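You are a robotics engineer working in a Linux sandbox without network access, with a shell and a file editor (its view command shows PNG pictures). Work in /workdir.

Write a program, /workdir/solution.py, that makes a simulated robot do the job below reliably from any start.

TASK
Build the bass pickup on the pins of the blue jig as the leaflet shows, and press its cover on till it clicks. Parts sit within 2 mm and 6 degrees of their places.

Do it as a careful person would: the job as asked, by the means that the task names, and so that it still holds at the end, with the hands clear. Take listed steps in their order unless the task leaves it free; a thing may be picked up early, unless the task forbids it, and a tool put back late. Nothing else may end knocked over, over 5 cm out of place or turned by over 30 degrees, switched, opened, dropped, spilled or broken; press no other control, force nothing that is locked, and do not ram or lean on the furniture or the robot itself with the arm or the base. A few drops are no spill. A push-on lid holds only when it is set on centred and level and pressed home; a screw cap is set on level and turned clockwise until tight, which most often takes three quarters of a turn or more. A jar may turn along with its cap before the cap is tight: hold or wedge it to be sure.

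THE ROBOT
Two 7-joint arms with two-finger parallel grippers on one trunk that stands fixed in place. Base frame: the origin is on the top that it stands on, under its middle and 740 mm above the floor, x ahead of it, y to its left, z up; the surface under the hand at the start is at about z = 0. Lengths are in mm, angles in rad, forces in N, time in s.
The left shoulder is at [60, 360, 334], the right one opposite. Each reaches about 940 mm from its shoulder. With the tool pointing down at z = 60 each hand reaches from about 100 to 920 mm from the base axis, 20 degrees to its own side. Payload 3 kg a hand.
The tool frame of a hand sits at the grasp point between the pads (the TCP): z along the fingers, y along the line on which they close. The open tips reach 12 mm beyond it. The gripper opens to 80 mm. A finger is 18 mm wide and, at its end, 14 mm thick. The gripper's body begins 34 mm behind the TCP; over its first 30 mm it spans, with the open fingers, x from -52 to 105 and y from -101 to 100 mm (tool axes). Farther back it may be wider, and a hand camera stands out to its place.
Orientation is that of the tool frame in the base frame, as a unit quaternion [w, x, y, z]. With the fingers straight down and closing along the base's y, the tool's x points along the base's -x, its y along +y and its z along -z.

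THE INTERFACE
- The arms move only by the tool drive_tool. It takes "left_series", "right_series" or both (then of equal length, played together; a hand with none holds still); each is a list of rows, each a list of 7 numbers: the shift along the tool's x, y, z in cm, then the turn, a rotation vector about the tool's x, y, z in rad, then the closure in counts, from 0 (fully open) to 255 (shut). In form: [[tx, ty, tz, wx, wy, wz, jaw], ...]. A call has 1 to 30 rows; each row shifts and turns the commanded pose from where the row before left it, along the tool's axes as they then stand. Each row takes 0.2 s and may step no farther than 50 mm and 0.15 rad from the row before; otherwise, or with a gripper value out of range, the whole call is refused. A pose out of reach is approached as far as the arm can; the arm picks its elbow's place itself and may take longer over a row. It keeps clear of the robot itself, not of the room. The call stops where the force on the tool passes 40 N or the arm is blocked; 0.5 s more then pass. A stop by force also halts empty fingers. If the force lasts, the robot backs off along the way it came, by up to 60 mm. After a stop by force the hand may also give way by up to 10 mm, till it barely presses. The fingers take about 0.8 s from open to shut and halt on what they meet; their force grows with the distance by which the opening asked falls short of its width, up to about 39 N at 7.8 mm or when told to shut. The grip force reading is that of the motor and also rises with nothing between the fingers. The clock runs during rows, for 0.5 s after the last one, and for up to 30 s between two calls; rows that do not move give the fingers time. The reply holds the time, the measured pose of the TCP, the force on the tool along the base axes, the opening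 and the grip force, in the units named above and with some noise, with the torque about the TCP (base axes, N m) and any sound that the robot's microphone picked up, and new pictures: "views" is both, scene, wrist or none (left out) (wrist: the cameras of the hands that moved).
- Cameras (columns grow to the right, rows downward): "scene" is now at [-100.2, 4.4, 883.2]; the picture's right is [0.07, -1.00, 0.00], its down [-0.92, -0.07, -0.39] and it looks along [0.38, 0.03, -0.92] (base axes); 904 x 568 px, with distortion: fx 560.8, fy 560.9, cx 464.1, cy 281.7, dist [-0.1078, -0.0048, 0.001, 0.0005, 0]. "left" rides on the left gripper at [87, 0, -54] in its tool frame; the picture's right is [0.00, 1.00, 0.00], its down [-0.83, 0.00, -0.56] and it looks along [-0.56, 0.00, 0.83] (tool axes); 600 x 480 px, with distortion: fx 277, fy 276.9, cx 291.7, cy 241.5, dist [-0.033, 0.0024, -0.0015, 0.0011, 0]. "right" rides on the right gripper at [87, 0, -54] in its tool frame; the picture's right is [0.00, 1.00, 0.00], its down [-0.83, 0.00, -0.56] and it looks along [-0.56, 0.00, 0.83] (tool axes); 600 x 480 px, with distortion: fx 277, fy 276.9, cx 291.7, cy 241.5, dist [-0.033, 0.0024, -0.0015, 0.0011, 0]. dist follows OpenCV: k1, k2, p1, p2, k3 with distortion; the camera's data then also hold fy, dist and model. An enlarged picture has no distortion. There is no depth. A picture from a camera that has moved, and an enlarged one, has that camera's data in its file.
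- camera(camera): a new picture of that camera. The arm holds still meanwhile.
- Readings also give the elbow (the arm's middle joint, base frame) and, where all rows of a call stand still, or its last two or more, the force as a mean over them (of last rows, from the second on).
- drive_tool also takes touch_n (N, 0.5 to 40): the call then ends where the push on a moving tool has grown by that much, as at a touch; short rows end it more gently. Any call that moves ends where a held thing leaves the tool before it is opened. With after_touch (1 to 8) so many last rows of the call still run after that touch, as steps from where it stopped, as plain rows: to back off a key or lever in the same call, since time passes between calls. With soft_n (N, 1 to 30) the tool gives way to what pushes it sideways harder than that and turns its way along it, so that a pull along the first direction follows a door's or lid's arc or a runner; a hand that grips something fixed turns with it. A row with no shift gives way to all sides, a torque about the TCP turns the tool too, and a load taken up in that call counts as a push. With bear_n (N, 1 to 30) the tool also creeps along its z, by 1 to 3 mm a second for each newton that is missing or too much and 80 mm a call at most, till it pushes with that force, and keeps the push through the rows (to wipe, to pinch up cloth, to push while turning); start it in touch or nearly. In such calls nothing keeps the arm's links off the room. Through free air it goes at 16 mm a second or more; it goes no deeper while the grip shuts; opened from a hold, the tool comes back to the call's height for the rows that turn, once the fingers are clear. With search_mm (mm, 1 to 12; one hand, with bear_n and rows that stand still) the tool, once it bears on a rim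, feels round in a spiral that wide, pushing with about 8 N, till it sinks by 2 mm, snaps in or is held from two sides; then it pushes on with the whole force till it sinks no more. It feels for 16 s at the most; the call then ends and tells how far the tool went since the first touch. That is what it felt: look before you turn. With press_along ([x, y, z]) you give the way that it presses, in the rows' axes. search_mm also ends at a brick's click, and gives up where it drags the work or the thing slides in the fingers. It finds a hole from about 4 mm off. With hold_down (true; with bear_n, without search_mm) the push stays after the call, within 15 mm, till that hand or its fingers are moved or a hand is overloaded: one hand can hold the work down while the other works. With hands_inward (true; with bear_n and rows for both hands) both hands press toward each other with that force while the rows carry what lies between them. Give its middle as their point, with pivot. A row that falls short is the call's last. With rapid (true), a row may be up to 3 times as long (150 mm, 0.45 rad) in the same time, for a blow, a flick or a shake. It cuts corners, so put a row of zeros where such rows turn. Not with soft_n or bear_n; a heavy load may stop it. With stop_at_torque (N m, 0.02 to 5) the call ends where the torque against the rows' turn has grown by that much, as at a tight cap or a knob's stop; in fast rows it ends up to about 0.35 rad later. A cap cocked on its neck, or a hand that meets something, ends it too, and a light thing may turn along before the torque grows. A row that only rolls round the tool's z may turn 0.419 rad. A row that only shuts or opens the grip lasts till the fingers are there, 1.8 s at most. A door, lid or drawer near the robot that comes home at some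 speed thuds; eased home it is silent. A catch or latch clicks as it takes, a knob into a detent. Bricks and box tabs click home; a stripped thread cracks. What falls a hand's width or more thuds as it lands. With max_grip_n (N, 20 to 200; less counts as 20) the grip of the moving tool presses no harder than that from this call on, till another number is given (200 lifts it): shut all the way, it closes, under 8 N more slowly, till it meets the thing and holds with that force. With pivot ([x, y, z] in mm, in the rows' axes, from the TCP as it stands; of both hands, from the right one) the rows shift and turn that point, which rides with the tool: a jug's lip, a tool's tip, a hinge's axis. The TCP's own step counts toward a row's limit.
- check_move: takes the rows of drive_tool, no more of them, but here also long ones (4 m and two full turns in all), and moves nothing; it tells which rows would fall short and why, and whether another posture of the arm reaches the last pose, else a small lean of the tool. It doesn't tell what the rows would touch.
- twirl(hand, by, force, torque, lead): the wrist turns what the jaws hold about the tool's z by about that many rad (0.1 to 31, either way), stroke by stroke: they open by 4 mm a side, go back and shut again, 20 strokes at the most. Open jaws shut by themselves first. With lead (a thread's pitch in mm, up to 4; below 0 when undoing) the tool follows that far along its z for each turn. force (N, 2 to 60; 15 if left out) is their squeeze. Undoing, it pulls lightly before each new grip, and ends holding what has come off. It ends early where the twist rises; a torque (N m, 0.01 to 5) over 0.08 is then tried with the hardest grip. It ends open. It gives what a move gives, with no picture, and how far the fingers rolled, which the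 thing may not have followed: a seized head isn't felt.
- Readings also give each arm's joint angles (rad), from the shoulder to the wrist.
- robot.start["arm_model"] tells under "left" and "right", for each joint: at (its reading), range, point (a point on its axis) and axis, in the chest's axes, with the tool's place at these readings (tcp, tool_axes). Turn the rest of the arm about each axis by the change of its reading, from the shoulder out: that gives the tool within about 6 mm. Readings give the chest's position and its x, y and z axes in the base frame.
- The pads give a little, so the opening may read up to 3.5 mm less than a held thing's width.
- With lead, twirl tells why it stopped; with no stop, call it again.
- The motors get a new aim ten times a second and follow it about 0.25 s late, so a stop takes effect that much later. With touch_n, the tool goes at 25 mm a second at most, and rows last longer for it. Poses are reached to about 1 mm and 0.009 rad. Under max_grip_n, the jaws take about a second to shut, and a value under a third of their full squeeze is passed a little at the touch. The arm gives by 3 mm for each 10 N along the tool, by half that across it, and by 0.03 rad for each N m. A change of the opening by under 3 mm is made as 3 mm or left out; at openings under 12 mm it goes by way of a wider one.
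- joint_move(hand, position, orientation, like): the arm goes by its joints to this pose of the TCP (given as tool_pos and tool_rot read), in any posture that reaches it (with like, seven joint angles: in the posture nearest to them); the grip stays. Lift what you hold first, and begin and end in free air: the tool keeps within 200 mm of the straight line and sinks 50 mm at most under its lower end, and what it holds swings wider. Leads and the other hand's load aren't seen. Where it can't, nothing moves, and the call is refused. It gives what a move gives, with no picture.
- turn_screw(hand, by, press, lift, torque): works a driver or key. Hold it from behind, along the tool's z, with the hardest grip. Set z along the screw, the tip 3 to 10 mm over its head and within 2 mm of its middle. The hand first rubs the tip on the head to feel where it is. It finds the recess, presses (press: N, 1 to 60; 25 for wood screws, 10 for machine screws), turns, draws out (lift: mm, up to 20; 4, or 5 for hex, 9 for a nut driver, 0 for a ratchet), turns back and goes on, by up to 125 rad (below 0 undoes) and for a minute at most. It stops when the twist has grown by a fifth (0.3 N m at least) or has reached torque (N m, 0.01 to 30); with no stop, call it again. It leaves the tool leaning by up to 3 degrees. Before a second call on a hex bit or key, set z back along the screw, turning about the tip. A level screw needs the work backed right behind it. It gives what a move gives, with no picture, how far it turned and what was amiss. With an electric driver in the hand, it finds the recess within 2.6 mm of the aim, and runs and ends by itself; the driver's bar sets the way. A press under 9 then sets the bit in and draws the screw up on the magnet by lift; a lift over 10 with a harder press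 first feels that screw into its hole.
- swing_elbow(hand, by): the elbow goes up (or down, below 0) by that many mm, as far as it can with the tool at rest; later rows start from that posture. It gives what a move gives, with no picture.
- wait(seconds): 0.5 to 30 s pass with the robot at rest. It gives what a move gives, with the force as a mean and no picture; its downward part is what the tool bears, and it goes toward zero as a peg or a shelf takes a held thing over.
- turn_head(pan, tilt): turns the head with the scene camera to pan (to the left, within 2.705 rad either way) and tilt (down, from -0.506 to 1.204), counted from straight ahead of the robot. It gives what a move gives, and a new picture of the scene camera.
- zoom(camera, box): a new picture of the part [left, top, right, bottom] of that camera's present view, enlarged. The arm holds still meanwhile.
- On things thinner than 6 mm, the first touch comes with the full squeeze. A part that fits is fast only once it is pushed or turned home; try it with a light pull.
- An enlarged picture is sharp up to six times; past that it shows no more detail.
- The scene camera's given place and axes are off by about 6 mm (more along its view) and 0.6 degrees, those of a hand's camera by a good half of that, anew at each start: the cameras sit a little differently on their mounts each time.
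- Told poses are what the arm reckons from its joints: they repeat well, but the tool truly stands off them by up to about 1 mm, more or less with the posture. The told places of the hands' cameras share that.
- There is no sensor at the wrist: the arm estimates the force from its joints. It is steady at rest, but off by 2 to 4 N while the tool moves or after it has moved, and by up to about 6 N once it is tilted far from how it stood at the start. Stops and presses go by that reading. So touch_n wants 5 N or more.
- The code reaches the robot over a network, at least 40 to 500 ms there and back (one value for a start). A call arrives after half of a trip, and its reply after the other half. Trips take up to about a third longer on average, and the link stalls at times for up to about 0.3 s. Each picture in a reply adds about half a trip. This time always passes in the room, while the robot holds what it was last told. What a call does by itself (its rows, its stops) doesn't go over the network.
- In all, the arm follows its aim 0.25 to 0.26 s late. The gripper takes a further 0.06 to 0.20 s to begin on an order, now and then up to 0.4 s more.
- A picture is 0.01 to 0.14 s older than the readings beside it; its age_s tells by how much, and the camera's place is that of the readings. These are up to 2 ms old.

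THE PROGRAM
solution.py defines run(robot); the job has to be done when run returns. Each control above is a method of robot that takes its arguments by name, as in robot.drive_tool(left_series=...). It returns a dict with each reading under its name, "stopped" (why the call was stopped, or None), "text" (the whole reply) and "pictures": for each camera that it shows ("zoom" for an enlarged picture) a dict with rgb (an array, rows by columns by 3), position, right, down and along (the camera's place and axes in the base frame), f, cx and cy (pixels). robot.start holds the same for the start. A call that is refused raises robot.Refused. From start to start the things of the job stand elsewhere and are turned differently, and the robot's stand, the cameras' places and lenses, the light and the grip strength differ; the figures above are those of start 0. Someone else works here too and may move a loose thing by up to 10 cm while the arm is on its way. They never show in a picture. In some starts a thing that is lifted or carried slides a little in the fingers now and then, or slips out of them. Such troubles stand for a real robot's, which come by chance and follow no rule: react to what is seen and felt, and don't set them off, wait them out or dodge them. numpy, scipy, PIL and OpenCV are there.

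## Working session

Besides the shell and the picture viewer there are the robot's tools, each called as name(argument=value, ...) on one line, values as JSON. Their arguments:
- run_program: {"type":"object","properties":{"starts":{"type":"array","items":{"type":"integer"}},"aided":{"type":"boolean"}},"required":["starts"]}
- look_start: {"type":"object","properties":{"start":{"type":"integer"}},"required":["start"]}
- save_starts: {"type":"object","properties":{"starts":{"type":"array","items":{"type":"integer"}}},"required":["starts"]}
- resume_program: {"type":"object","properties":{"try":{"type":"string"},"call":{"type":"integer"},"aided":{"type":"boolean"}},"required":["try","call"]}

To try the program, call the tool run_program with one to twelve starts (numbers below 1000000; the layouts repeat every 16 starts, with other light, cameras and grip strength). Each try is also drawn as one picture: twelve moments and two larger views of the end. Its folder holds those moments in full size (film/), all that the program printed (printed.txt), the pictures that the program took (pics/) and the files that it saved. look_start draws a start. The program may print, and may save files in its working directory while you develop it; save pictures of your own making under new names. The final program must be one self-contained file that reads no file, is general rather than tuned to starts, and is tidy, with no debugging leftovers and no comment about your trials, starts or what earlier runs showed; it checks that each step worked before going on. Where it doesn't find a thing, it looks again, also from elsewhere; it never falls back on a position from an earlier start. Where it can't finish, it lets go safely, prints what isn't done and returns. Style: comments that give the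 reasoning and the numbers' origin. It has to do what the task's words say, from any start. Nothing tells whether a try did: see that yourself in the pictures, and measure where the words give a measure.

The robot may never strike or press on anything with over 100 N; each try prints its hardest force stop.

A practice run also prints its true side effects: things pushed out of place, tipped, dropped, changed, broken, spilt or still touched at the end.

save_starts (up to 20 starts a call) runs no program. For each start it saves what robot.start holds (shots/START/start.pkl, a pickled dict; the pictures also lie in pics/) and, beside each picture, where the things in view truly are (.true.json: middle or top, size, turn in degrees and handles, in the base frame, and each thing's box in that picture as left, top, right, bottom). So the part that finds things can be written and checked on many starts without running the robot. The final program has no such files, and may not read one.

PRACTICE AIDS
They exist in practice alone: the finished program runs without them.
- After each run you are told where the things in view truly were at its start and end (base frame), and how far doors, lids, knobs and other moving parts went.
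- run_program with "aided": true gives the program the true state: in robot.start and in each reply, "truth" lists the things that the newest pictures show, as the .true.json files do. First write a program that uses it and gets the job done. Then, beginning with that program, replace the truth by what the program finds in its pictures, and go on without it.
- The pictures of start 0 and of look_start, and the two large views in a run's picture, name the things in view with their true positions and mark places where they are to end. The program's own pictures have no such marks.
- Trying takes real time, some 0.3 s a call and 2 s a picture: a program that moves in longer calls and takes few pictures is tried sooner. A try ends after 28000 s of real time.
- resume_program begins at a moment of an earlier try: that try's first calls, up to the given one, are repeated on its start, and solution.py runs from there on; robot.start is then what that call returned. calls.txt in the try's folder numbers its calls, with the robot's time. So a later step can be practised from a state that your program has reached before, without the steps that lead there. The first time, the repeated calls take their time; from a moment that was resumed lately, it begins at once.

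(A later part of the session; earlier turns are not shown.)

run_program(starts=[97,106,104,96,108,109,110,111,112,113,114,115], aided=true)

```text
start 97: the program ran to its end; ended at 948 s after 642 calls; force stops 0; side effects: none; picture: runs/052_start97/film.png
truly, at the start (base frame, mm): brass baseplate middle [223.0, 66.0, 7.0], turned -1.0 degrees; ceramic bar magnet middle [445.0, 38.0, 4.0], turned -166.0 degrees; maple spacer middle [510.0, -105.0, 4.0], turned -88.0 degrees; wound coil middle [143.0, -90.0, 7.0], turned 159.0 degrees; maple spacer middle [397.0, -213.0, 4.0], turned -80.0 degrees; wound coil middle [328.0, 192.0, 7.0], turned -107.0 degrees; steel pole piece middle [330.0, -245.0, 12.0], turned 11.0 degrees; steel pole piece middle [297.0, -336.0, 12.0], turned -115.0 degrees; steel pole piece middle [342.0, -160.0, 12.0], turned -123.0 degrees; steel pole piece middle [500.0, -282.0, 12.0], turned 53.0 degrees; steel pole piece middle [214.0, -51.0, 12.0], turned 23.0 degrees; steel pole piece middle [227.0, -90.0, 12.0], turned -49.0 degrees; steel pole piece middle [407.0, -65.0, 12.0], turned -150.0 degrees; steel pole piece middle [227.0, -302.0, 12.0], turned -37.0 degrees; cream pickup cover middle [462.0, 162.0, 12.0], turned -84.0 degrees; bass pickup leaflet middle [633.0, -38.0, 133.0], turned -89.0 degrees
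truly, at the end (base frame, mm): brass baseplate middle [340.0, -8.0, 27.0], turned -90.0 degrees; maple spacer middle [319.0, -8.0, 26.0], turned -90.0 degrees; wound coil middle [328.0, -8.0, 37.0], turned -90.0 degrees; maple spacer middle [361.0, -7.0, 26.0], turned -90.0 degrees; wound coil middle [352.0, -8.0, 37.0], turned 90.0 degrees; steel pole piece middle [328.0, -37.0, 37.0], turned 78.0 degrees; steel pole piece middle [328.0, 1.0, 37.0], turned -161.0 degrees; steel pole piece middle [352.0, 20.0, 37.0], turned 168.0 degrees; steel pole piece middle [327.0, 20.0, 37.0], turned 99.0 degrees; steel pole piece middle [352.0, -18.0, 37.0], turned -20.0 degrees; steel pole piece middle [352.0, 1.0, 37.0], turned -117.0 degrees; steel pole piece middle [352.0, -37.0, 37.0], turned 143.0 degrees; steel pole piece middle [328.0, -18.0, 37.0], turned 9.0 degrees; cream pickup cover middle [466.0, 87.0, 12.0], turned -79.0 degrees; ukulele neck leaflet middle [627.0, 448.0, 133.0], turned -90.0 degrees
[88] DROP spacer at [413. -79.  64.]: []
[88] fitting the spacer: the spacer slipped out of the fingers
[132] fitting the spacer: the spacer is on its side, with no room to tip it over
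[405] DROP pole at [ 494. -265.   63.]: [('le piece', [498.0, -287.0, 5.0], 10, 90)]
[405] fitting the pole: the pole slipped out of the fingers
[522] DROP cover at [395.  72.  80.]: []
[522] fitting the cover: the cover slipped out of the fingers
[567] fitting the cover: the cover is not where it was seen
[607] fitting the cover: no loose cover is in sight
[642] not done: DEV no loose cover is in sight, and the steps after it

start 106: the program ran to its end; ended at 1137 s after 708 calls; force stops 0; side effects: none; picture: runs/052_start106/film.png
truly, at the start (base frame, mm): brass baseplate middle [209.0, 121.0, 7.0], turned 69.0 degrees; ceramic bar magnet middle [245.0, -390.0, 4.0], turned -74.0 degrees; maple spacer middle [481.0, -177.0, 4.0], turned -71.0 degrees; wound coil middle [342.0, 181.0, 7.0], turned -83.0 degrees; maple spacer middle [409.0, -223.0, 4.0], turned -83.0 degrees; wound coil middle [443.0, 115.0, 7.0], turned 6.0 degrees; steel pole piece middle [273.0, 6.0, 12.0], turned 135.0 degrees; steel pole piece middle [187.0, -40.0, 12.0], turned -98.0 degrees; steel pole piece middle [470.0, -348.0, 12.0], turned -169.0 degrees; steel pole piece middle [311.0, -264.0, 12.0], turned -111.0 degrees; steel pole piece middle [262.0, -89.0, 12.0], turned 7.0 degrees; steel pole piece middle [115.0, -50.0, 12.0], turned -118.0 degrees; steel pole piece middle [149.0, -258.0, 12.0], turned 121.0 degrees; steel pole piece middle [310.0, -208.0, 12.0], turned 178.0 degrees; cream pickup cover middle [435.0, -74.0, 12.0], turned -6.0 degrees; bass pickup leaflet middle [633.0, -6.0, 133.0], turned -92.0 degrees
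truly, at the end (base frame, mm): brass baseplate middle [340.0, -7.0, 27.0], turned -90.0 degrees; ceramic bar magnet middle [340.0, -6.0, 26.0], turned 90.0 degrees; wound coil middle [328.0, -6.0, 37.0], turned -89.0 degrees; wound coil middle [352.0, -8.0, 37.0], turned 89.0 degrees; steel pole piece middle [352.0, -36.0, 37.0], turned -111.0 degrees; steel pole piece middle [353.0, 2.0, 37.0], turned -121.0 degrees; steel pole piece middle [327.0, 23.0, 37.0], turned -101.0 degrees; steel pole piece middle [327.0, -16.0, 37.0], turned -160.0 degrees; steel pole piece middle [353.0, -17.0, 37.0], turned 7.0 degrees; steel pole piece middle [328.0, -35.0, 37.0], turned -47.0 degrees; steel pole piece middle [328.0, 3.0, 37.0], turned -161.0 degrees; steel pole piece middle [353.0, 20.0, 37.0], turned -110.0 degrees; cream pickup cover middle [340.0, -7.0, 34.0], turned -90.0 degrees; ukulele neck leaflet middle [627.0, 448.0, 133.0], turned -90.0 degrees
[43] DROP baseplate at [264.  62.  68.]: [('aseplate', [265.0, 63.0, 7.0], 78, 0)]
[43] fitting the baseplate: the baseplate slipped out of the fingers
[139] DROP spacer at [ 401. -129.   65.]: [('e spacer', [402.0, -119.0, 4.0], -28, 180)]
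[139] fitting the spacer: the spacer slipped out of the fingers
[227] DROP magnet at [ 269. -369.   55.]: []
[227] fitting the magnet: the magnet slipped out of the fingers
[612] DROP cover at [385. -34.  82.]: [('up cover', [399.0, -32.0, 23.0], 87, 25)]
[612] fitting the cover: the cover slipped out of the fingers
[704] the pickup is built and its cover has clicked

start 104: the program ran to its end; ended at 530 s after 344 calls; force stops 0; side effects: none; picture: runs/052_start104/film.png
truly, at the start (base frame, mm): brass baseplate middle [218.0, 100.0, 7.0], turned -136.0 degrees; ceramic bar magnet middle [98.0, -159.0, 4.0], turned 92.0 degrees; maple spacer middle [458.0, -158.0, 4.0], turned -73.0 degrees; wound coil middle [329.0, 85.0, 7.0], turned -81.0 degrees; maple spacer middle [459.0, -272.0, 4.0], turned -75.0 degrees; wound coil middle [398.0, 33.0, 7.0], turned -98.0 degrees; steel pole piece middle [275.0, -118.0, 12.0], turned -78.0 degrees; steel pole piece middle [123.0, -105.0, 5.0], turned 115.0 degrees; steel pole piece middle [343.0, -232.0, 12.0], turned 35.0 degrees; steel pole piece middle [222.0, -121.0, 12.0], turned 49.0 degrees; steel pole piece middle [408.0, -173.0, 12.0], turned 4.0 degrees; steel pole piece middle [339.0, -346.0, 12.0], turned -91.0 degrees; steel pole piece middle [294.0, -157.0, 12.0], turned 107.0 degrees; steel pole piece middle [185.0, -152.0, 12.0], turned -165.0 degrees; cream pickup cover middle [474.0, 37.0, 12.0], turned -96.0 degrees; ukulele neck leaflet middle [627.0, 348.0, 133.0], turned -90.0 degrees
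truly, at the end (base frame, mm): brass baseplate middle [340.0, -108.0, 27.0], turned 90.0 degrees; ceramic bar magnet middle [340.0, -108.0, 26.0], turned 90.0 degrees; maple spacer middle [361.0, -108.0, 26.0], turned -90.0 degrees; wound coil middle [328.0, -107.0, 37.0], turned -90.0 degrees; maple spacer middle [319.0, -107.0, 26.0], turned -89.0 degrees; wound coil middle [353.0, -107.0, 36.0], turned -89.0 degrees; steel pole piece middle [353.0, -116.0, 37.0], turned -139.0 degrees; steel pole piece middle [123.0, -105.0, 5.0], turned 115.0 degrees; steel pole piece middle [317.0, 80.0, 12.0], turned 95.0 degrees; steel pole piece middle [222.0, -121.0, 12.0], turned 49.0 degrees; steel pole piece middle [363.0, -110.0, 55.0], turned -49.0 degrees; steel pole piece middle [339.0, -346.0, 12.0], turned -91.0 degrees; steel pole piece middle [353.0, -136.0, 37.0], turned -162.0 degrees; steel pole piece middle [185.0, -152.0, 12.0], turned -165.0 degrees; cream pickup cover middle [474.0, 37.0, 12.0], turned -96.0 degrees; ukulele neck leaflet middle [627.0, 348.0, 133.0], turned -90.0 degrees
[137] DROP magnet at [ 179. -144.   63.]: [('r magnet', [145.0, -142.0, 4.0], 68, 180)]
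[137] fitting the magnet: the magnet slipped out of the fingers
[208] DROP coil at [324.  10.  71.]: [('und coil', [327.0, 8.0, 7.0], -123, 0)]
[208] fitting the coil: the coil slipped out of the fingers
[301] DROP pole at [ 361. -110.   88.]: [('le piece', [353.0, -116.0, 37.0], -139, 0), ('le piece', [363.0, -110.0, 
[301] fitting the pole: the pole slipped out of the fingers
[335] fitting the pole: no grip fits the pole
[344] not done: DEV no grip fits the pole, and the steps after it

start 96: the program ran to its end; ended at 1159 s after 789 calls; force stops 0; side effects: none; picture: runs/052_start96/film.png
truly, at the start (base frame, mm): brass baseplate middle [264.0, 72.0, 7.0], turned 60.0 degrees; ceramic bar magnet middle [493.0, -178.0, 4.0], turned -86.0 degrees; maple spacer middle [318.0, -162.0, 4.0], turned -101.0 degrees; wound coil middle [197.0, -49.0, 7.0], turned 169.0 degrees; maple spacer middle [438.0, -168.0, 4.0], turned -89.0 degrees; wound coil middle [317.0, 223.0, 7.0], turned -108.0 degrees; steel pole piece middle [236.0, -90.0, 12.0], turned 108.0 degrees; steel pole piece middle [416.0, -55.0, 12.0], turned 31.0 degrees; steel pole piece middle [78.0, -246.0, 12.0], turned -119.0 degrees; steel pole piece middle [432.0, -101.0, 12.0], turned -77.0 degrees; steel pole piece middle [103.0, -172.0, 12.0], turned 13.0 degrees; steel pole piece middle [354.0, -158.0, 12.0], turned -111.0 degrees; steel pole piece middle [294.0, -34.0, 12.0], turned 142.0 degrees; steel pole piece middle [427.0, -274.0, 12.0], turned -46.0 degrees; cream pickup cover middle [430.0, 185.0, 12.0], turned -66.0 degrees; bass pickup leaflet middle [623.0, -24.0, 133.0], turned -88.0 degrees
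truly, at the end (base frame, mm): brass baseplate middle [340.0, -7.0, 27.0], turned -90.0 degrees; ceramic bar magnet middle [341.0, -6.0, 26.0], turned -90.0 degrees; maple spacer middle [319.0, -7.0, 26.0], turned -90.0 degrees; wound coil middle [352.0, -7.0, 37.0], turned 90.0 degrees; maple spacer middle [361.0, -7.0, 26.0], turned -90.0 degrees; wound coil middle [328.0, -8.0, 37.0], turned -90.0 degrees; steel pole piece middle [352.0, 3.0, 37.0], turned 43.0 degrees; steel pole piece middle [328.0, 21.0, 37.0], turned -106.0 degrees; steel pole piece middle [328.0, 2.0, 37.0], turned 81.0 degrees; steel pole piece middle [352.0, -16.0, 37.0], turned -54.0 degrees; steel pole piece middle [328.0, -36.0, 37.0], turned 59.0 degrees; steel pole piece middle [352.0, 22.0, 37.0], turned -43.0 degrees; steel pole piece middle [353.0, -35.0, 37.0], turned -129.0 degrees; steel pole piece middle [328.0, -17.0, 37.0], turned 1.0 degrees; cream pickup cover middle [340.0, -7.0, 34.0], turned -90.0 degrees; ukulele neck leaflet middle [627.0, 448.0, 133.0], turned -90.0 degrees
[43] DROP baseplate at [278.  55.  63.]: [('aseplate', [272.0, 66.0, 17.0], 76, 21)]
[43] fitting the baseplate: the baseplate slipped out of the fingers
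[96] fitting the baseplate: the fingers met something on their way down
[119] fitting the baseplate: the fingers met something on their way down
[191] DROP spacer at [ 328. -112.   64.]: [('e spacer', [327.0, -115.0, 15.0], -97, 14)]
[191] fitting the spacer: the spacer slipped out of the fingers
[353] DROP coil at [327. 157.  67.]: [('und coil', [327.0, 157.0, 7.0], -103, 0)]
[353] fitting the coil: the coil slipped out of the fingers
[376] fitting the coil: the coil slipped out of the fingers
[447] DROP pole at [351. -22.  95.]: [('le piece', [342.0, -9.0, 48.0], 33, 89), ('le piece', [353.0, -35.0, 37.0], 
[447] fitting the pole: the pole slipped out of the fingers
[785] the pickup is built and its cover has clicked

start 108: the program ran to its end; ended at 1578 s after 1000 calls; force stops 2, the hardest at 40 N; side effects: none; picture: runs/052_start108/film.png
truly, at the start (base frame, mm): brass baseplate middle [221.0, -189.0, 7.0], turned 3.0 degrees; ceramic bar magnet middle [402.0, -206.0, 4.0], turned 84.0 degrees; maple spacer middle [347.0, -447.0, 4.0], turned -72.0 degrees; wound coil middle [318.0, -79.0, 7.0], turned -75.0 degrees; maple spacer middle [416.0, -462.0, 4.0], turned -101.0 degrees; wound coil middle [255.0, -278.0, 7.0], turned 43.0 degrees; steel pole piece middle [455.0, -326.0, 12.0], turned 6.0 degrees; steel pole piece middle [386.0, -394.0, 12.0], turned 114.0 degrees; steel pole piece middle [426.0, -169.0, 5.0], turned -96.0 degrees; steel pole piece middle [334.0, -515.0, 12.0], turned -111.0 degrees; cream pickup cover middle [423.0, -69.0, 12.0], turned 132.0 degrees; ukulele neck leaflet middle [627.0, 148.0, 133.0], turned -90.0 degrees; bass pickup leaflet middle [633.0, -360.0, 133.0], turned -89.0 degrees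; pole block middle [252.0, -492.0, 7.0], turned -90.0 degrees
truly, at the end (base frame, mm): brass baseplate middle [340.0, -308.0, 27.0], turned 90.0 degrees; wound coil middle [353.0, -308.0, 37.0], turned -90.0 degrees; wound coil middle [328.0, -308.0, 37.0], turned 90.0 degrees; steel pole piece middle [328.0, -317.0, 37.0], turned -35.0 degrees; steel pole piece middle [352.0, -336.0, 37.0], turned -62.0 degrees; steel pole piece middle [328.0, -298.0, 37.0], turned -154.0 degrees; steel pole piece middle [328.0, -336.0, 37.0], turned -35.0 degrees; steel pole piece middle [328.0, -280.0, 37.0], turned -98.0 degrees; steel pole piece middle [353.0, -299.0, 37.0], turned -56.0 degrees; steel pole piece middle [353.0, -280.0, 37.0], turned 12.0 degrees; steel pole piece middle [352.0, -318.0, 37.0], turned -124.0 degrees; cream pickup cover middle [340.0, -308.0, 34.0], turned 90.0 degrees; bass pickup leaflet middle [633.0, -360.0, 133.0], turned -89.0 degrees; wax tin middle [490.0, 443.0, 20.0], turned -90.0 degrees; lemon oil middle [575.0, 438.0, 38.0], turned -90.0 degrees; ukulele neck leaflet middle [627.0, 148.0, 133.0], turned -90.0 degrees
[58] DROP baseplate at [ 226. -203.   59.]: [('aseplate', [226.0, -204.0, 7.0], 12, 0)]
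[58] fitting the baseplate: the baseplate slipped out of the fingers
[129] DROP spacer at [ 389. -386.   66.]: [('e spacer', [373.0, -393.0, 4.0], -132, 180)]
[129] fitting the spacer: the spacer slipped out of the fingers
[200] fitting the spacer: the drag was stopped
[226] fitting the spacer: the drag was stopped
[252] fitting the spacer: the fingers met something on their way down
[331] DROP magnet at [ 359. -281.   74.]: [('r magnet', [329.0, -287.0, 35.0], 105, 171)]
[331] fitting the magnet: the magnet slipped out of the fingers
[406] fitting the magnet: the magnet does not sit at its place
[490] DROP coil at [ 285. -285.   67.]: [('und coil', [253.0, -272.0, 7.0], 71, 180)]
[490] fitting the coil: the coil slipped out of the fingers
[720] DROP pole at [ 239. -569.   62.]: [('le piece', [240.0, -569.0, 12.0], -162, 0)]
[720] fitting the pole: the pole slipped out of the fingers
[959] DROP cover at [416. -78.  63.]: [('up cover', [416.0, -78.0, 12.0], 140, 0)]
[959] fitting the cover: the cover slipped out of the fingers
[995] the pickup is built and its cover has clicked

start 109: the program ran to its end; ended at 1066 s after 711 calls; force stops 0; side effects: none; picture: runs/052_start109/film.png
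truly, at the start (base frame, mm): brass baseplate middle [342.0, 124.0, 7.0], turned 0.0 degrees; ceramic bar magnet middle [55.0, -94.0, 4.0], turned -76.0 degrees; maple spacer middle [359.0, -297.0, 4.0], turned -79.0 degrees; wound coil middle [416.0, -12.0, 7.0], turned -112.0 degrees; maple spacer middle [319.0, -304.0, 4.0], turned -98.0 degrees; wound coil middle [415.0, -149.0, 7.0], turned -44.0 degrees; steel pole piece middle [133.0, -99.0, 12.0], turned -128.0 degrees; steel pole piece middle [40.0, -114.0, 5.0], turned 105.0 degrees; steel pole piece middle [206.0, -139.0, 12.0], turned 5.0 degrees; steel pole piece middle [194.0, -66.0, 12.0], turned -159.0 degrees; steel pole piece middle [239.0, -173.0, 12.0], turned 0.0 degrees; steel pole piece middle [294.0, -340.0, 5.0], turned 86.0 degrees; steel pole piece middle [348.0, -129.0, 12.0], turned -96.0 degrees; steel pole piece middle [254.0, -275.0, 12.0], turned -113.0 degrees; cream pickup cover middle [176.0, 82.0, 12.0], turned -165.0 degrees; bass pickup leaflet middle [583.0, -110.0, 133.0], turned -92.0 degrees
truly, at the end (base frame, mm): brass baseplate middle [290.0, -108.0, 27.0], turned 90.0 degrees; ceramic bar magnet middle [290.0, -108.0, 26.0], turned 91.0 degrees; maple spacer middle [269.0, -107.0, 26.0], turned -90.0 degrees; wound coil middle [302.0, -108.0, 37.0], turned -90.0 degrees; wound coil middle [278.0, -107.0, 37.0], turned -89.0 degrees; steel pole piece middle [303.0, -80.0, 37.0], turned -15.0 degrees; steel pole piece middle [278.0, -98.0, 37.0], turned -43.0 degrees; steel pole piece middle [278.0, -79.0, 37.0], turned 111.0 degrees; steel pole piece middle [302.0, -99.0, 37.0], turned 178.0 degrees; steel pole piece middle [302.0, -118.0, 37.0], turned -90.0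 degrees; steel pole piece middle [278.0, -117.0, 37.0], turned -12.0 degrees; steel pole piece middle [302.0, -137.0, 37.0], turned 169.0 degrees; steel pole piece middle [278.0, -136.0, 37.0], turned -19.0 degrees; cream pickup cover middle [290.0, -108.0, 34.0], turned -90.0 degrees; ukulele neck leaflet middle [577.0, 348.0, 133.0], turned -90.0 degrees; bass pickup leaflet middle [583.0, -110.0, 133.0], turned -92.0 degrees
[69] DROP baseplate at [312.  34.  68.]: [('aseplate', [312.0, 33.0, 9.0], 35, 2)]
[69] fitting the baseplate: the baseplate slipped out of the fingers
[146] DROP spacer at [ 349. -295.   55.]: [('e spacer', [349.0, -295.0, 4.0], -79, 0)]
[146] fitting the spacer: the spacer slipped out of the fingers
[232] DROP magnet at [312.  20.  62.]: [('r magnet', [312.0, 20.0, 4.0], 114, 0)]
[232] fitting the magnet: the magnet slipped out of the fingers
[281] DROP coil at [ 400. -129.   61.]: [('und coil', [401.0, -129.0, 7.0], -51, 0)]
[281] fitting the coil: the coil slipped out of the fingers
[296] fitting the coil: the coil is not where it was seen
[433] DROP pole at [ 264. -104.   86.]: [('le piece', [219.0, -103.0, 5.0], -90, 90), ('le piece', [302.0, -118.0, 3
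[433] fitting the pole: the pole slipped out of the fingers
[707] the pickup is built and its cover has clicked

start 110: the program ran to its end; ended at 741 s after 465 calls; force stops 0; side effects: none; picture: runs/052_start110/film.png
truly, at the start (base frame, mm): brass baseplate middle [215.0, 154.0, 7.0], turned 29.0 degrees; ceramic bar magnet middle [130.0, -179.0, 4.0], turned -67.0 degrees; maple spacer middle [367.0, -225.0, 4.0], turned -103.0 degrees; wound coil middle [337.0, 187.0, 7.0], turned -109.0 degrees; maple spacer middle [438.0, -194.0, 4.0], turned -107.0 degrees; wound coil middle [228.0, -10.0, 7.0], turned 74.0 degrees; steel pole piece middle [86.0, -112.0, 12.0], turned -3.0 degrees; steel pole piece middle [499.0, -83.0, 12.0], turned 36.0 degrees; steel pole piece middle [410.0, -57.0, 12.0], turned 105.0 degrees; steel pole piece middle [416.0, -288.0, 12.0], turned 134.0 degrees; steel pole piece middle [469.0, -83.0, 12.0], turned -140.0 degrees; steel pole piece middle [486.0, -182.0, 12.0], turned 109.0 degrees; steel pole piece middle [186.0, -193.0, 12.0], turned -81.0 degrees; steel pole piece middle [314.0, -190.0, 12.0], turned 23.0 degrees; cream pickup cover middle [438.0, 205.0, 12.0], turned -116.0 degrees; bass pickup leaflet middle [627.0, -7.0, 133.0], turned -90.0 degrees
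truly, at the end (base frame, mm): brass baseplate middle [340.0, -7.0, 27.0], turned 90.0 degrees; wound coil middle [328.0, -7.0, 37.0], turned -90.0 degrees; maple spacer middle [361.0, -7.0, 26.0], turned -90.0 degrees; wound coil middle [353.0, -7.0, 37.0], turned 91.0 degrees; steel pole piece middle [328.0, 3.0, 37.0], turned 139.0 degrees; steel pole piece middle [353.0, 3.0, 37.0], turned 132.0 degrees; steel pole piece middle [353.0, -35.0, 37.0], turned -165.0 degrees; steel pole piece middle [328.0, 21.0, 37.0], turned -163.0 degrees; steel pole piece middle [353.0, -16.0, 37.0], turned 175.0 degrees; steel pole piece middle [328.0, -17.0, 37.0], turned 44.0 degrees; steel pole piece middle [328.0, -36.0, 37.0], turned -15.0 degrees; steel pole piece middle [352.0, 22.0, 37.0], turned 45.0 degrees; cream pickup cover middle [340.0, -7.0, 34.0], turned -90.0 degrees; ukulele neck leaflet middle [627.0, 448.0, 133.0], turned -90.0 degrees
[32] fitting the baseplate: the baseplate is not where it was seen
[137] DROP magnet at [ 142. -174.   55.]: [('r magnet', [142.0, -174.0, 4.0], -68, 0)]
[137] fitting the magnet: the magnet slipped out of the fingers
[429] DROP cover at [433. 182.  67.]: [('up cover', [433.0, 182.0, 12.0], -113, 0)]
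[429] fitting the cover: the cover slipped out of the fingers
[461] the pickup is built and its cover has clicked

start 111: the program ran to its end; ended at 745 s after 515 calls; force stops 0; side effects: none; picture: runs/052_start111/film.png
truly, at the start (base frame, mm): brass baseplate middle [221.0, 49.0, 7.0], turned -5.0 degrees; ceramic bar magnet middle [134.0, -96.0, 4.0], turned 127.0 degrees; maple spacer middle [387.0, -182.0, 4.0], turned -83.0 degrees; wound coil middle [334.0, 229.0, 7.0], turned -73.0 degrees; maple spacer middle [473.0, -43.0, 4.0], turned -86.0 degrees; wound coil middle [439.0, 100.0, 7.0], turned -84.0 degrees; steel pole piece middle [399.0, 30.0, 12.0], turned 75.0 degrees; steel pole piece middle [268.0, 144.0, 12.0], turned -13.0 degrees; steel pole piece middle [333.0, -260.0, 12.0], turned 140.0 degrees; steel pole piece middle [131.0, 16.0, 12.0], turned 8.0 degrees; steel pole piece middle [267.0, -298.0, 12.0], turned -154.0 degrees; steel pole piece middle [224.0, -248.0, 12.0], turned 15.0 degrees; steel pole piece middle [389.0, -2.0, 12.0], turned -164.0 degrees; steel pole piece middle [350.0, -116.0, 12.0], turned 105.0 degrees; cream pickup cover middle [448.0, 259.0, 12.0], turned -7.0 degrees; bass pickup leaflet middle [635.0, 35.0, 133.0], turned -90.0 degrees
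truly, at the end (base frame, mm): brass baseplate middle [340.0, 42.0, 27.0], turned -90.0 degrees; maple spacer middle [361.0, 43.0, 26.0], turned -90.0 degrees; wound coil middle [328.0, 42.0, 37.0], turned -90.0 degrees; maple spacer middle [319.0, 42.0, 26.0], turned -90.0 degrees; wound coil middle [353.0, 43.0, 37.0], turned -89.0 degrees; steel pole piece middle [353.0, 15.0, 37.0], turned 166.0 degrees; steel pole piece middle [353.0, 53.0, 37.0], turned 54.0 degrees; steel pole piece middle [328.0, 32.0, 37.0], turned 119.0 degrees; steel pole piece middle [328.0, 13.0, 37.0], turned -76.0 degrees; steel pole piece middle [328.0, 70.0, 37.0], turned -63.0 degrees; steel pole piece middle [328.0, 51.0, 37.0], turned 41.0 degrees; steel pole piece middle [353.0, 33.0, 37.0], turned 106.0 degrees; steel pole piece middle [353.0, 72.0, 37.0], turned -164.0 degrees; cream pickup cover middle [340.0, 42.0, 34.0], turned -89.0 degrees; ukulele neck leaflet middle [627.0, 498.0, 133.0], turned -90.0 degrees
[44] DROP baseplate at [281.  39.  70.]: [('aseplate', [261.0, 39.0, 17.0], -72, 14)]
[44] fitting the baseplate: the baseplate slipped out of the fingers
[150] DROP spacer at [437. -41.  56.]: [('e spacer', [437.0, -42.0, 4.0], -86, 0)]
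[150] fitting the spacer: the spacer slipped out of the fingers
[476] fitting the cover: the fingers closed to 0.0 mm, which is not the cover
[512] the pickup is built and its cover has clicked

start 112: the program ran to its end; ended at 881 s after 622 calls; force stops 0; side effects: none; picture: runs/052_start112/film.png
truly, at the start (base frame, mm): brass baseplate middle [264.0, 72.0, 7.0], turned 60.0 degrees; ceramic bar magnet middle [493.0, -178.0, 4.0], turned -86.0 degrees; maple spacer middle [318.0, -162.0, 4.0], turned -101.0 degrees; wound coil middle [197.0, -49.0, 7.0], turned 169.0 degrees; maple spacer middle [438.0, -168.0, 4.0], turned -89.0 degrees; wound coil middle [317.0, 224.0, 7.0], turned -108.0 degrees; steel pole piece middle [236.0, -90.0, 12.0], turned 108.0 degrees; steel pole piece middle [416.0, -55.0, 12.0], turned 31.0 degrees; steel pole piece middle [78.0, -246.0, 12.0], turned -119.0 degrees; steel pole piece middle [432.0, -101.0, 12.0], turned -77.0 degrees; steel pole piece middle [103.0, -172.0, 12.0], turned 13.0 degrees; steel pole piece middle [354.0, -158.0, 12.0], turned -111.0 degrees; steel pole piece middle [294.0, -34.0, 12.0], turned 142.0 degrees; steel pole piece middle [427.0, -274.0, 12.0], turned -46.0 degrees; cream pickup cover middle [430.0, 185.0, 12.0], turned -66.0 degrees; bass pickup leaflet middle [623.0, -24.0, 133.0], turned -88.0 degrees
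truly, at the end (base frame, mm): brass baseplate middle [340.0, -7.0, 27.0], turned 90.0 degrees; maple spacer middle [360.0, -7.0, 26.0], turned -90.0 degrees; wound coil middle [328.0, -8.0, 37.0], turned 90.0 degrees; wound coil middle [352.0, -7.0, 37.0], turned -90.0 degrees; steel pole piece middle [352.0, 22.0, 37.0], turned 133.0 degrees; steel pole piece middle [352.0, -36.0, 37.0], turned 32.0 degrees; steel pole piece middle [327.0, 21.0, 37.0], turned -41.0 degrees; steel pole piece middle [352.0, 2.0, 37.0], turned -144.0 degrees; steel pole piece middle [328.0, -18.0, 37.0], turned 60.0 degrees; steel pole piece middle [328.0, -37.0, 37.0], turned -43.0 degrees; steel pole piece middle [352.0, -17.0, 37.0], turned 82.0 degrees; steel pole piece middle [327.0, 1.0, 37.0], turned -69.0 degrees; cream pickup cover middle [340.0, -7.0, 34.0], turned -90.0 degrees; ukulele neck leaflet middle [627.0, 448.0, 133.0], turned -90.0 degrees
[103] DROP spacer at [ 415. -131.   61.]: [('e spacer', [414.0, -131.0, 4.0], -89, 0)]
[103] fitting the spacer: the spacer slipped out of the fingers
[198] DROP coil at [199. -47.  57.]: [('und coil', [203.0, -41.0, 7.0], 178, 0)]
[198] fitting the coil: the coil slipped out of the fingers
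[211] fitting the coil: the coil is not where it was seen
[285] DROP pole at [365. -36.  96.]: [('le piece', [416.0, -55.0, 12.0], 31, 0)]
[285] fitting the pole: the pole slipped out of the fingers
[583] DROP cover at [411. 132.  70.]: [('up cover', [411.0, 131.0, 12.0], -72, 0)]
[583] fitting the cover: the cover slipped out of the fingers
[618] the pickup is built and its cover has clicked

start 113: the program ran to its end; ended at 586 s after 424 calls; force stops 0; side effects: none; picture: runs/052_start113/film.png
truly, at the start (base frame, mm): brass baseplate middle [223.0, 66.0, 7.0], turned -1.0 degrees; ceramic bar magnet middle [445.0, 38.0, 4.0], turned -166.0 degrees; maple spacer middle [510.0, -105.0, 4.0], turned -88.0 degrees; wound coil middle [143.0, -90.0, 7.0], turned 159.0 degrees; maple spacer middle [397.0, -213.0, 4.0], turned -80.0 degrees; wound coil middle [328.0, 192.0, 7.0], turned -107.0 degrees; steel pole piece middle [330.0, -245.0, 12.0], turned 11.0 degrees; steel pole piece middle [297.0, -336.0, 12.0], turned -115.0 degrees; steel pole piece middle [342.0, -160.0, 12.0], turned -123.0 degrees; steel pole piece middle [500.0, -282.0, 12.0], turned 53.0 degrees; steel pole piece middle [214.0, -51.0, 12.0], turned 23.0 degrees; steel pole piece middle [227.0, -90.0, 12.0], turned -49.0 degrees; steel pole piece middle [407.0, -65.0, 12.0], turned -150.0 degrees; steel pole piece middle [227.0, -302.0, 12.0], turned -37.0 degrees; cream pickup cover middle [462.0, 162.0, 12.0], turned -84.0 degrees; bass pickup leaflet middle [633.0, -38.0, 133.0], turned -89.0 degrees
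truly, at the end (base frame, mm): brass baseplate middle [340.0, -8.0, 27.0], turned -90.0 degrees; ceramic bar magnet middle [445.0, 38.0, 4.0], turned -166.0 degrees; maple spacer middle [341.0, -8.0, 25.0], turned -91.0 degrees; wound coil middle [143.0, -90.0, 7.0], turned 159.0 degrees; maple spacer middle [360.0, -8.0, 28.0], turned -90.0 degrees; wound coil middle [328.0, 192.0, 7.0], turned -107.0 degrees; steel pole piece middle [330.0, -245.0, 12.0], turned 11.0 degrees; steel pole piece middle [297.0, -336.0, 12.0], turned -115.0 degrees; steel pole piece middle [342.0, -160.0, 12.0], turned -123.0 degrees; steel pole piece middle [500.0, -282.0, 12.0], turned 53.0 degrees; steel pole piece middle [214.0, -51.0, 12.0], turned 23.0 degrees; steel pole piece middle [227.0, -90.0, 12.0], turned -49.0 degrees; steel pole piece middle [268.0, 103.0, 12.0], turned -120.0 degrees; steel pole piece middle [227.0, -302.0, 12.0], turned -37.0 degrees; cream pickup cover middle [462.0, 162.0, 12.0], turned -84.0 degrees; ukulele neck leaflet middle [627.0, 448.0, 133.0], turned -90.0 degrees
[86] DROP spacer at [357.  -5.  83.]: [('e spacer', [356.0, -5.0, 33.0], -84, 41)]
[96] fitting the spacer: the spacer does not sit at its place
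[157] DROP spacer at [358.  -8.  81.]: [('e spacer', [350.0, -7.0, 28.0], -78, 90), ('e spacer', [361.0, -7.0, 32.0]
[167] fitting the spacer: the spacer does not sit at its place
[219] fitting the spacer: the fingers met something on their way down
[243] fitting the spacer: the fingers closed to 0.0 mm, which is not the spacer
[309] fitting the spacer: the spacer does not sit at its place
[356] fitting the spacer: no grip fits the spacer
[420] not done: DEV no grip fits the spacer, and the steps after it

start 114: the program ran to its end; ended at 930 s after 611 calls; force stops 0; side effects: none; picture: runs/052_start114/film.png
truly, at the start (base frame, mm): brass baseplate middle [146.0, -77.0, 7.0], turned 10.0 degrees; ceramic bar magnet middle [360.0, 67.0, 4.0], turned 49.0 degrees; maple spacer middle [285.0, -265.0, 4.0], turned -107.0 degrees; wound coil middle [240.0, 155.0, 7.0], turned 82.0 degrees; maple spacer middle [346.0, -268.0, 4.0], turned -92.0 degrees; wound coil middle [357.0, -149.0, 7.0], turned -11.0 degrees; steel pole piece middle [221.0, 53.0, 12.0], turned 110.0 degrees; steel pole piece middle [353.0, -69.0, 12.0], turned 177.0 degrees; steel pole piece middle [109.0, -176.0, 12.0], turned -151.0 degrees; steel pole piece middle [219.0, -144.0, 12.0], turned -16.0 degrees; steel pole piece middle [420.0, -31.0, 12.0], turned -65.0 degrees; steel pole piece middle [384.0, -27.0, 12.0], turned 145.0 degrees; steel pole piece middle [400.0, -305.0, 12.0], turned -56.0 degrees; cream pickup cover middle [158.0, 166.0, 12.0], turned -110.0 degrees; ukulele neck leaflet middle [577.0, 398.0, 133.0], turned -90.0 degrees; bass pickup leaflet middle [547.0, -80.0, 133.0], turned -90.0 degrees
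truly, at the end (base frame, mm): brass baseplate middle [290.0, -58.0, 27.0], turned 90.0 degrees; ceramic bar magnet middle [290.0, -58.0, 26.0], turned -90.0 degrees; maple spacer middle [311.0, -58.0, 26.0], turned -90.0 degrees; wound coil middle [303.0, -59.0, 37.0], turned 90.0 degrees; wound coil middle [278.0, -59.0, 37.0], turned -91.0 degrees; steel pole piece middle [279.0, -30.0, 37.0], turned -47.0 degrees; steel pole piece middle [303.0, -87.0, 37.0], turned 86.0 degrees; steel pole piece middle [279.0, -69.0, 37.0], turned -104.0 degrees; steel pole piece middle [303.0, -49.0, 37.0], turned -83.0 degrees; steel pole piece middle [278.0, -87.0, 37.0], turned -2.0 degrees; steel pole piece middle [303.0, -30.0, 37.0], turned -157.0 degrees; steel pole piece middle [303.0, -68.0, 37.0], turned 55.0 degrees; steel pole piece middle [278.0, -49.0, 37.0], turned -126.0 degrees; cream pickup cover middle [290.0, -58.0, 34.0], turned -90.0 degrees; ukulele neck leaflet middle [577.0, 398.0, 133.0], turned -90.0 degrees
[57] DROP baseplate at [156. -82.  58.]: [('aseplate', [156.0, -83.0, 7.0], 15, 0)]
[57] fitting the baseplate: the baseplate slipped out of the fingers
[106] DROP spacer at [ 292. -202.   62.]: [('e spacer', [296.0, -203.0, 3.0], -102, 90)]
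[106] fitting the spacer: the spacer slipped out of the fingers
[209] DROP coil at [ 346. -118.   68.]: [('und coil', [357.0, -119.0, 7.0], -73, 0)]
[209] fitting the coil: the coil slipped out of the fingers
[381] DROP pole at [256. -42.  83.]: [('le piece', [234.0, -43.0, 5.0], 78, 90), ('le piece', [302.0, -87.0, 37.0], 
[381] fitting the pole: the pole slipped out of the fingers
[572] DROP cover at [196.  97.  72.]: [('up cover', [196.0, 97.0, 12.0], -105, 0)]
[572] fitting the cover: the cover slipped out of the fingers
[606] the pickup is built and its cover has clicked

start 115: the program ran to its end; ended at 1872 s after 1297 calls; force stops 0; side effects: none; picture: runs/052_start115/film.png
truly, at the start (base frame, mm): brass baseplate middle [170.0, 111.0, 7.0], turned -179.0 degrees; ceramic bar magnet middle [395.0, -127.0, 4.0], turned -154.0 degrees; maple spacer middle [282.0, -224.0, 4.0], turned -125.0 degrees; wound coil middle [286.0, 117.0, 7.0], turned -94.0 degrees; maple spacer middle [379.0, -278.0, 4.0], turned -100.0 degrees; wound coil middle [345.0, 11.0, 7.0], turned -81.0 degrees; steel pole piece middle [126.0, -32.0, 12.0], turned -95.0 degrees; steel pole piece middle [330.0, -293.0, 12.0], turned -167.0 degrees; steel pole piece middle [449.0, -270.0, 12.0], turned -132.0 degrees; steel pole piece middle [373.0, -219.0, 5.0], turned -101.0 degrees; steel pole piece middle [236.0, -96.0, 12.0], turned 93.0 degrees; steel pole piece middle [388.0, -25.0, 12.0], turned 135.0 degrees; steel pole piece middle [212.0, 29.0, 12.0], turned -126.0 degrees; steel pole piece middle [209.0, -61.0, 12.0], turned -123.0 degrees; cream pickup cover middle [395.0, 169.0, 12.0], turned 98.0 degrees; ukulele neck leaflet middle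 [577.0, 398.0, 133.0], turned -90.0 degrees
truly, at the end (base frame, mm): brass baseplate middle [290.0, -58.0, 27.0], turned 90.0 degrees; ceramic bar magnet middle [291.0, -58.0, 26.0], turned -90.0 degrees; maple spacer middle [269.0, -58.0, 26.0], turned -90.0 degrees; wound coil middle [347.0, 73.0, 12.0], turned -131.0 degrees; maple spacer middle [311.0, -58.0, 26.0], turned -90.0 degrees; wound coil middle [302.0, -58.0, 37.0], turned -90.0 degrees; steel pole piece middle [126.0, -32.0, 12.0], turned -95.0 degrees; steel pole piece middle [330.0, -293.0, 12.0], turned -167.0 degrees; steel pole piece middle [449.0, -270.0, 12.0], turned -132.0 degrees; steel pole piece middle [373.0, -219.0, 5.0], turned -101.0 degrees; steel pole piece middle [236.0, -96.0, 12.0], turned 93.0 degrees; steel pole piece middle [388.0, -25.0, 12.0], turned 135.0 degrees; steel pole piece middle [212.0, 29.0, 12.0], turned -126.0 degrees; steel pole piece middle [209.0, -61.0, 12.0], turned -123.0 degrees; cream pickup cover middle [395.0, 169.0, 12.0], turned 98.0 degrees; ukulele neck leaflet middle [577.0, 398.0, 133.0], turned -90.0 degrees
[45] DROP baseplate at [199.  75.  62.]: [('aseplate', [199.0, 76.0, 7.0], 159, 0)]
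[45] fitting the baseplate: the baseplate slipped out of the fingers
[126] DROP spacer at [ 287. -201.   56.]: [('e spacer', [287.0, -201.0, 4.0], -122, 0)]
[126] fitting the spacer: the spacer slipped out of the fingers
[200] DROP magnet at [350. -91.  65.]: [('r magnet', [350.0, -81.0, 4.0], 103, 180)]
[200] fitting the magnet: the magnet slipped out of the fingers
[297] DROP coil at [283.  61.  67.]: [('und coil', [285.0, 56.0, 12.0], -130, 90)]
[297] fitting the coil: the coil slipped out of the fingers
[1294] not done: fitting the coil, and the steps after it
```

```bash
cd /workdir; cat dev/sp.sh; W=230 dev/sp.sh 052_start97 520 610 "." | head -30; echo; W=230 dev/sp.sh 052_start104 300 345 "." | head -30; echo;  W=200 dev/sp.sh 052_start115 297 440 "." | head -40
```

```text
#!/bin/bash
# sp.sh RUN from to [grep]
awk -v a=$2 -v b=$3 '{n=substr($1,2)+0} n>=a&&n<=b' /workdir/runs/*$1/spy.txt | grep -E "${4:-.}" | sed -E 's/ +/ /g; s/\[ /[/g; s/ \]/]/g; s/ [0-9]+s\]/]/' | cut -c1-${W:-190}
[522] DROP cover at [395. 72. 80.]: []
[522] fitting the cover: the cover slipped out of the fingers
[530] FIND {'block': 1, 'cover': 1} -> bl(251,-193|94) 2.2s
[543] FIND {'cover': 1} -> 0.1s
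[556] FIND {'cover': 1} -> 1.2s
[559] FIND {'cover': 1} -> 0.1s
[562] FIND {'cover': 1} -> co(459,97|63) 0.7s
[562] PERCHED []
[562] PLAN cover [459. 97.] carry right lean -0 yaw 102 open 65.2 cost 1.5 to [196. -40.] q [0.9 0.66 0.01 1.89 -0. 0.59 -0.87] 1.7s
[562] route right [-0.01 -0.5 0.01 2.3 0. 1.34 -0.] -> [0.89 0.46 0.01 1.91 0. 0.76 -0.87] [0.9 0.66 0.01 1.89 -0. 0.59 -0.87]
[567] fit examine cover pic 567 sup 0.39 d [-1.02 0.33 0.4 0.04 0.35 -0.48] at [465.21 87.27 -1.51 -0.15 -0.04 101.12]
[567] fit examine cover pic 567 sup 0.41 d [0.51 0.08 -1.13 0.04 -0.28 0.63] at [464.95 88.51 -1.13 0.04 -0.28 101.03]
[567] fit examine cover pic 567 sup 0.39 d [-0.71 0.32 0.4 0. 0.29 -0.52] at [467.16 87.57 -1.5 -0.19 -0.1 101.07]
[567] fit examine cover pic 567 sup 0.37 d [-0.88 0.12 0.85 0.07 0.11 -1.41] at [466.19 87.14 0.85 0.07 0.11 101.39]
[567] fitting the cover: the cover is not where it was seen
[568] route right [0.88 0.58 0.02 1.9 -0.01 0.65 -0.87] -> [0.89 0.4 0.01 1.89 0. 0.84 -0.87] [0. -0.5 0. 2.3 0. 1.34 0.]
[577] FIND {'block': 1, 'cover': 2} -> bl(251,-193|95) 2.6s
[589] FIND {'cover': 2} -> 0.5s
[601] FIND {'cover': 2} -> 1.7s
[604] FIND {'cover': 2} -> 0.1s
[607] FIND {'cover': 2} -> 0.9s
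[607] PERCHED []
[607] fitting the cover: no loose cover is in sight

[301] DROP pole at [361. -110. 88.]: [('le piece', [353.0, -116.0, 37.0], -139, 0), ('le piece', [363.0, -110.0, 55.0], -49, 1)]
[301] fitting the pole: the pole slipped out of the fingers
[309] FIND {'block': 1, 'cover': 1, 'pole': 6} -> bl(248,-295|98) co(474,38|91) poL(389,-117|96) po(181,-151|85) po(337,-351|87) po(342,-234|82) po(219,-121|73) poL(119,-105|56) 2.6s
[309] PERCHED []
[309] PLAN pole [389. -117.] LYING drag right lean -0 yaw 0 open 0.0 cost 0.7 to [400. -119.] q [0.61 0.22 0. 2.64 0. 0.28 0.61] 1.4s
[315] fit examine pole pic 312 sup 0.11 d [-0.02 0.24 -0.48 -2.93 -0. -0.] at [399.9 -111.41 4.71 -3.6 90. -166.76]
[315] fit examine pole pic 312 sup 0.11 d [-0.02 0.24 -0.48 -2.83 -0. -0.] at [399.89 -111.42 4.72 -1.88 90. -165.14]
[315] fit examine pole pic 312 sup 0.33 d [-1.27 -1.79 8.29 -9.32 1.8 5.8] at [375.75 -105.5 25.63 11.13 74.35 -164.]
[315] fit examine pole pic 312 sup 0.33 d [3.75 2.1 -5.82 6.98 -2.54 -2.44] at [371.67 -118.54 30.71 3.97 48.88 175.57]
[315] fit examine pole pic 312 sup 0.35 d [4.28 2.18 -6.03 6.42 -2.8 -6.67] at [370.1 -120.3 32.79 -1.47 48.45 164.4]
[315] PLAN pole [342. -234.] carry left lean -0 yaw -45 open 17.4 cost 0.8 to [316. 80.] q [1.13 0.71 0. 1.77 0. 0.66 0.34] 3.0s
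[322] fit examine pole pic 322 sup 0.69 d [0.13 0.2 0.2 -0.02 0.02 -0.] at [342.78 -231.28 0.2 0. 0.05 0.]
[322] fit examine pole pic 322 sup 0.69 d [0.12 0.2 0.21 -0.02 0.03 -0.] at [342.78 -231.28 0.21 -0.02 0.03 -0.]
[323] PLAN pole [343. -231.] carry left lean -0 yaw -45 open 17.4 cost 0.2 to [316. 80.] q [1.12 0.71 0. 1.78 0. 0.66 0.34] 2.4s
[326] drive {'touch_n': 8} off [0.47 0.07 0.2 -0. 0. -0.13] F [-0.7 0.2 1.4] T [-0.14 -0.06 0.19] z 20.0
[327] took pole w 8.4 hold [-0.54 -0.14 19.8 -180. -0.05 135.23]
[328] route left [1.1 0.7 0.02 1.78 -0.02 0.66 0.35] -> [1.12 0.52 0. 1.79 0. 0.83 0.34] [0.84 0.19 -0. 2.77 0. 0.18 1.1]
[333] drive_tool left stopped in row 13 (left hand): TOUCH's line, as far along as the tool got F [-1.5, 0.8, 2.9] w 8.4
[333] drive {'touch_n': 8} off [-0.09 -0.32 -1. -0.18 -0.11 0.05] F [-1.5 0.8 2.9] T [-0.11 0.01 0.12] z 20.1
[335] fitting the pole: no grip fits the pole
[344] FIND {'block': 1, 'cover': 1, 'pole': 5} -> bl(248,-295|98) co(474,38|92) poL(389,-117|96) po(181,-151|85) po(337,-351|88) po(316,83|80) po(219,-121|76) 2.2s
[344] PERCHED [('pole', array([361., -118., 41.]), 'L', '0.11')]
[344] not done: DEV no grip fits the pole, and the steps after it

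[297] DROP coil at [283. 61. 67.]: [('und coil', [285.0, 56.0, 12.0], -130, 90)]
[297] fitting the coil: the coil slipped out of the fingers
[306] FIND {'block': 1, 'cover': 1, 'coil': 1, 'pole': 8} -> bl(202,-243|92) co(394,168|94) po(447,-271|87) po(328,-293|87) poL(371,-219|73) po(209,-61|78) po(236,-95|75) po(387,-26|77) po(212,28|73) 
[319] FIND {'coil': 1} -> 0.1s
[332] FIND {'coil': 1} -> 0.1s
[335] FIND {'coil': 1} -> 0.1s
[338] FIND {'coil': 1} -> 0.1s
[338] PERCHED []
[338] PLAN coil [285. 55.] LYING drag left lean -0 yaw -41 open 0.0 cost 0.8 to [261. 76.] q [0.92 0.18 0. 2.72 0. 0.24 0.22] 1.2s
[342] fit examine coil pic 342 sup 0.99 d [-0.45 -0.25 -0.22 -0.01 0.31 -0.01] at [279.51 60.52 11.51 90.15 0.01 49.71]
[342] fit examine coil pic 342 sup 0.33 d [0.51 -0.33 -0.75 -0.09 -0.01 0.18] at [290.79 55.99 -0.75 -0.09 -0.01 49.58]
[342] fit examine coil pic 342 sup 0.98 d [0.94 -0.45 -0.05 -0.04 -1.08 -0.02] at [279.47 60.47 11.4 89.96 0.02 49.81]
[343] PLAN coil [284. 56.] LYING drag left lean -0 yaw -40 open 0.0 cost 0.2 to [260. 77.] q [0.92 0.18 0. 2.73 -0. 0.24 0.22] 0.8s
[348] drive {'touch_n': 8} off [-0.46 0.05 0.05 0.25 0.03 0.09] F [-1. 0.6 -0.7] T [0.15 0.07 0.03] z 29.3
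[349] drive {'touch_n': 20} off [0.42 0.27 -0.25 0.25 0.03 0.09] F [0.1 -2.5 -2.2] T [0.37 0.12 0.06] z 29.6
[359] FIND {'block': 1, 'cover': 1, 'coil': 1, 'pole': 8} -> bl(202,-243|92) co(394,167|94) poL(371,-219|75) po(328,-293|86) po(447,-271|85) po(235,-95|76) po(209,-61|78) po(387,-26|76) po(212,28|70) 
[371] FIND {'coil': 1} -> 0.1s
[384] FIND {'coil': 1} -> 0.1s
[387] FIND {'coil': 1} -> 0.1s
[390] FIND {'coil': 1} -> 0.1s
[390] PERCHED []
[390] PLAN coil [268. 70.] LYING drag left lean -0 yaw -41 open 0.0 cost 1.2 to [244. 91.] q [0.94 0.14 0. 2.79 -0. 0.21 0.23] 1.2s
[394] fit examine coil pic 394 sup 1.00 d [0.12 -0.2 0.18 -0. 0.27 0.] at [261.87 75.45 11.54 90.11 0. 49.75]
[394] fit examine coil pic 394 sup 0.37 d [-0.35 0.28 0.31 -0.15 0.07 0.25] at [271.35 69.59 0.31 -0.15 0.07 49.73]
[394] fit examine coil pic 394 sup 1.00 d [0.16 -0.28 0.2 0.04 0.27 -0.] at [261.85 75.47 11.57 90.04 0. 49.75]
[395] fit examine pole pic 395 sup 0.81 d [-0.06 -0.16 0.4 0.01 0.04 -0.] at [211.47 29.23 0.38 -0.04 0.05 -0.]
[395] PLAN coil [267. 71.] LYING drag left lean -0 yaw -40 open 0.0 cost 0.6 to [243. 92.] q [0.94 0.14 0. 2.8 -0. 0.21 0.23] 0.9s
[398] drive {'touch_n': 8} off [-0.29 -0.16 0.78 0.04 0.11 -0.01] F [-0.1 -0.6 0.7] T [0.12 0.14 -0.04] z 28.6
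[399] drive {'touch_n': 20} off [-0.33 0.07 0.18 0. 0. -0.01] F [-0.4 -1.9 -2.] T [0.33 0.02 -0.1] z 29.2
[409] FIND {'block': 1, 'cover': 1, 'coil': 1, 'pole': 8} -> bl(202,-243|92) co(394,167|95) po(328,-293|86) po(447,-271|85) poL(371,-219|70) po(387,-26|78) po(235,-95|75) po(209,-61|77) po(212,28|73) 
[421] FIND {'coil': 1} -> 0.1s
[434] FIND {'coil': 1} -> 0.1s
[437] FIND {'coil': 1} -> 0.1s
[440] FIND {'coil': 1} -> 0.1s
[440] PERCHED []
[440] PLAN coil [251. 85.] LYING drag right lean -0 yaw 140 open 0.0 cost 0.9 to [265. 73.] q [1.2 0.34 0. 2.42 0. 0.38 -1.24] 1.0s
```

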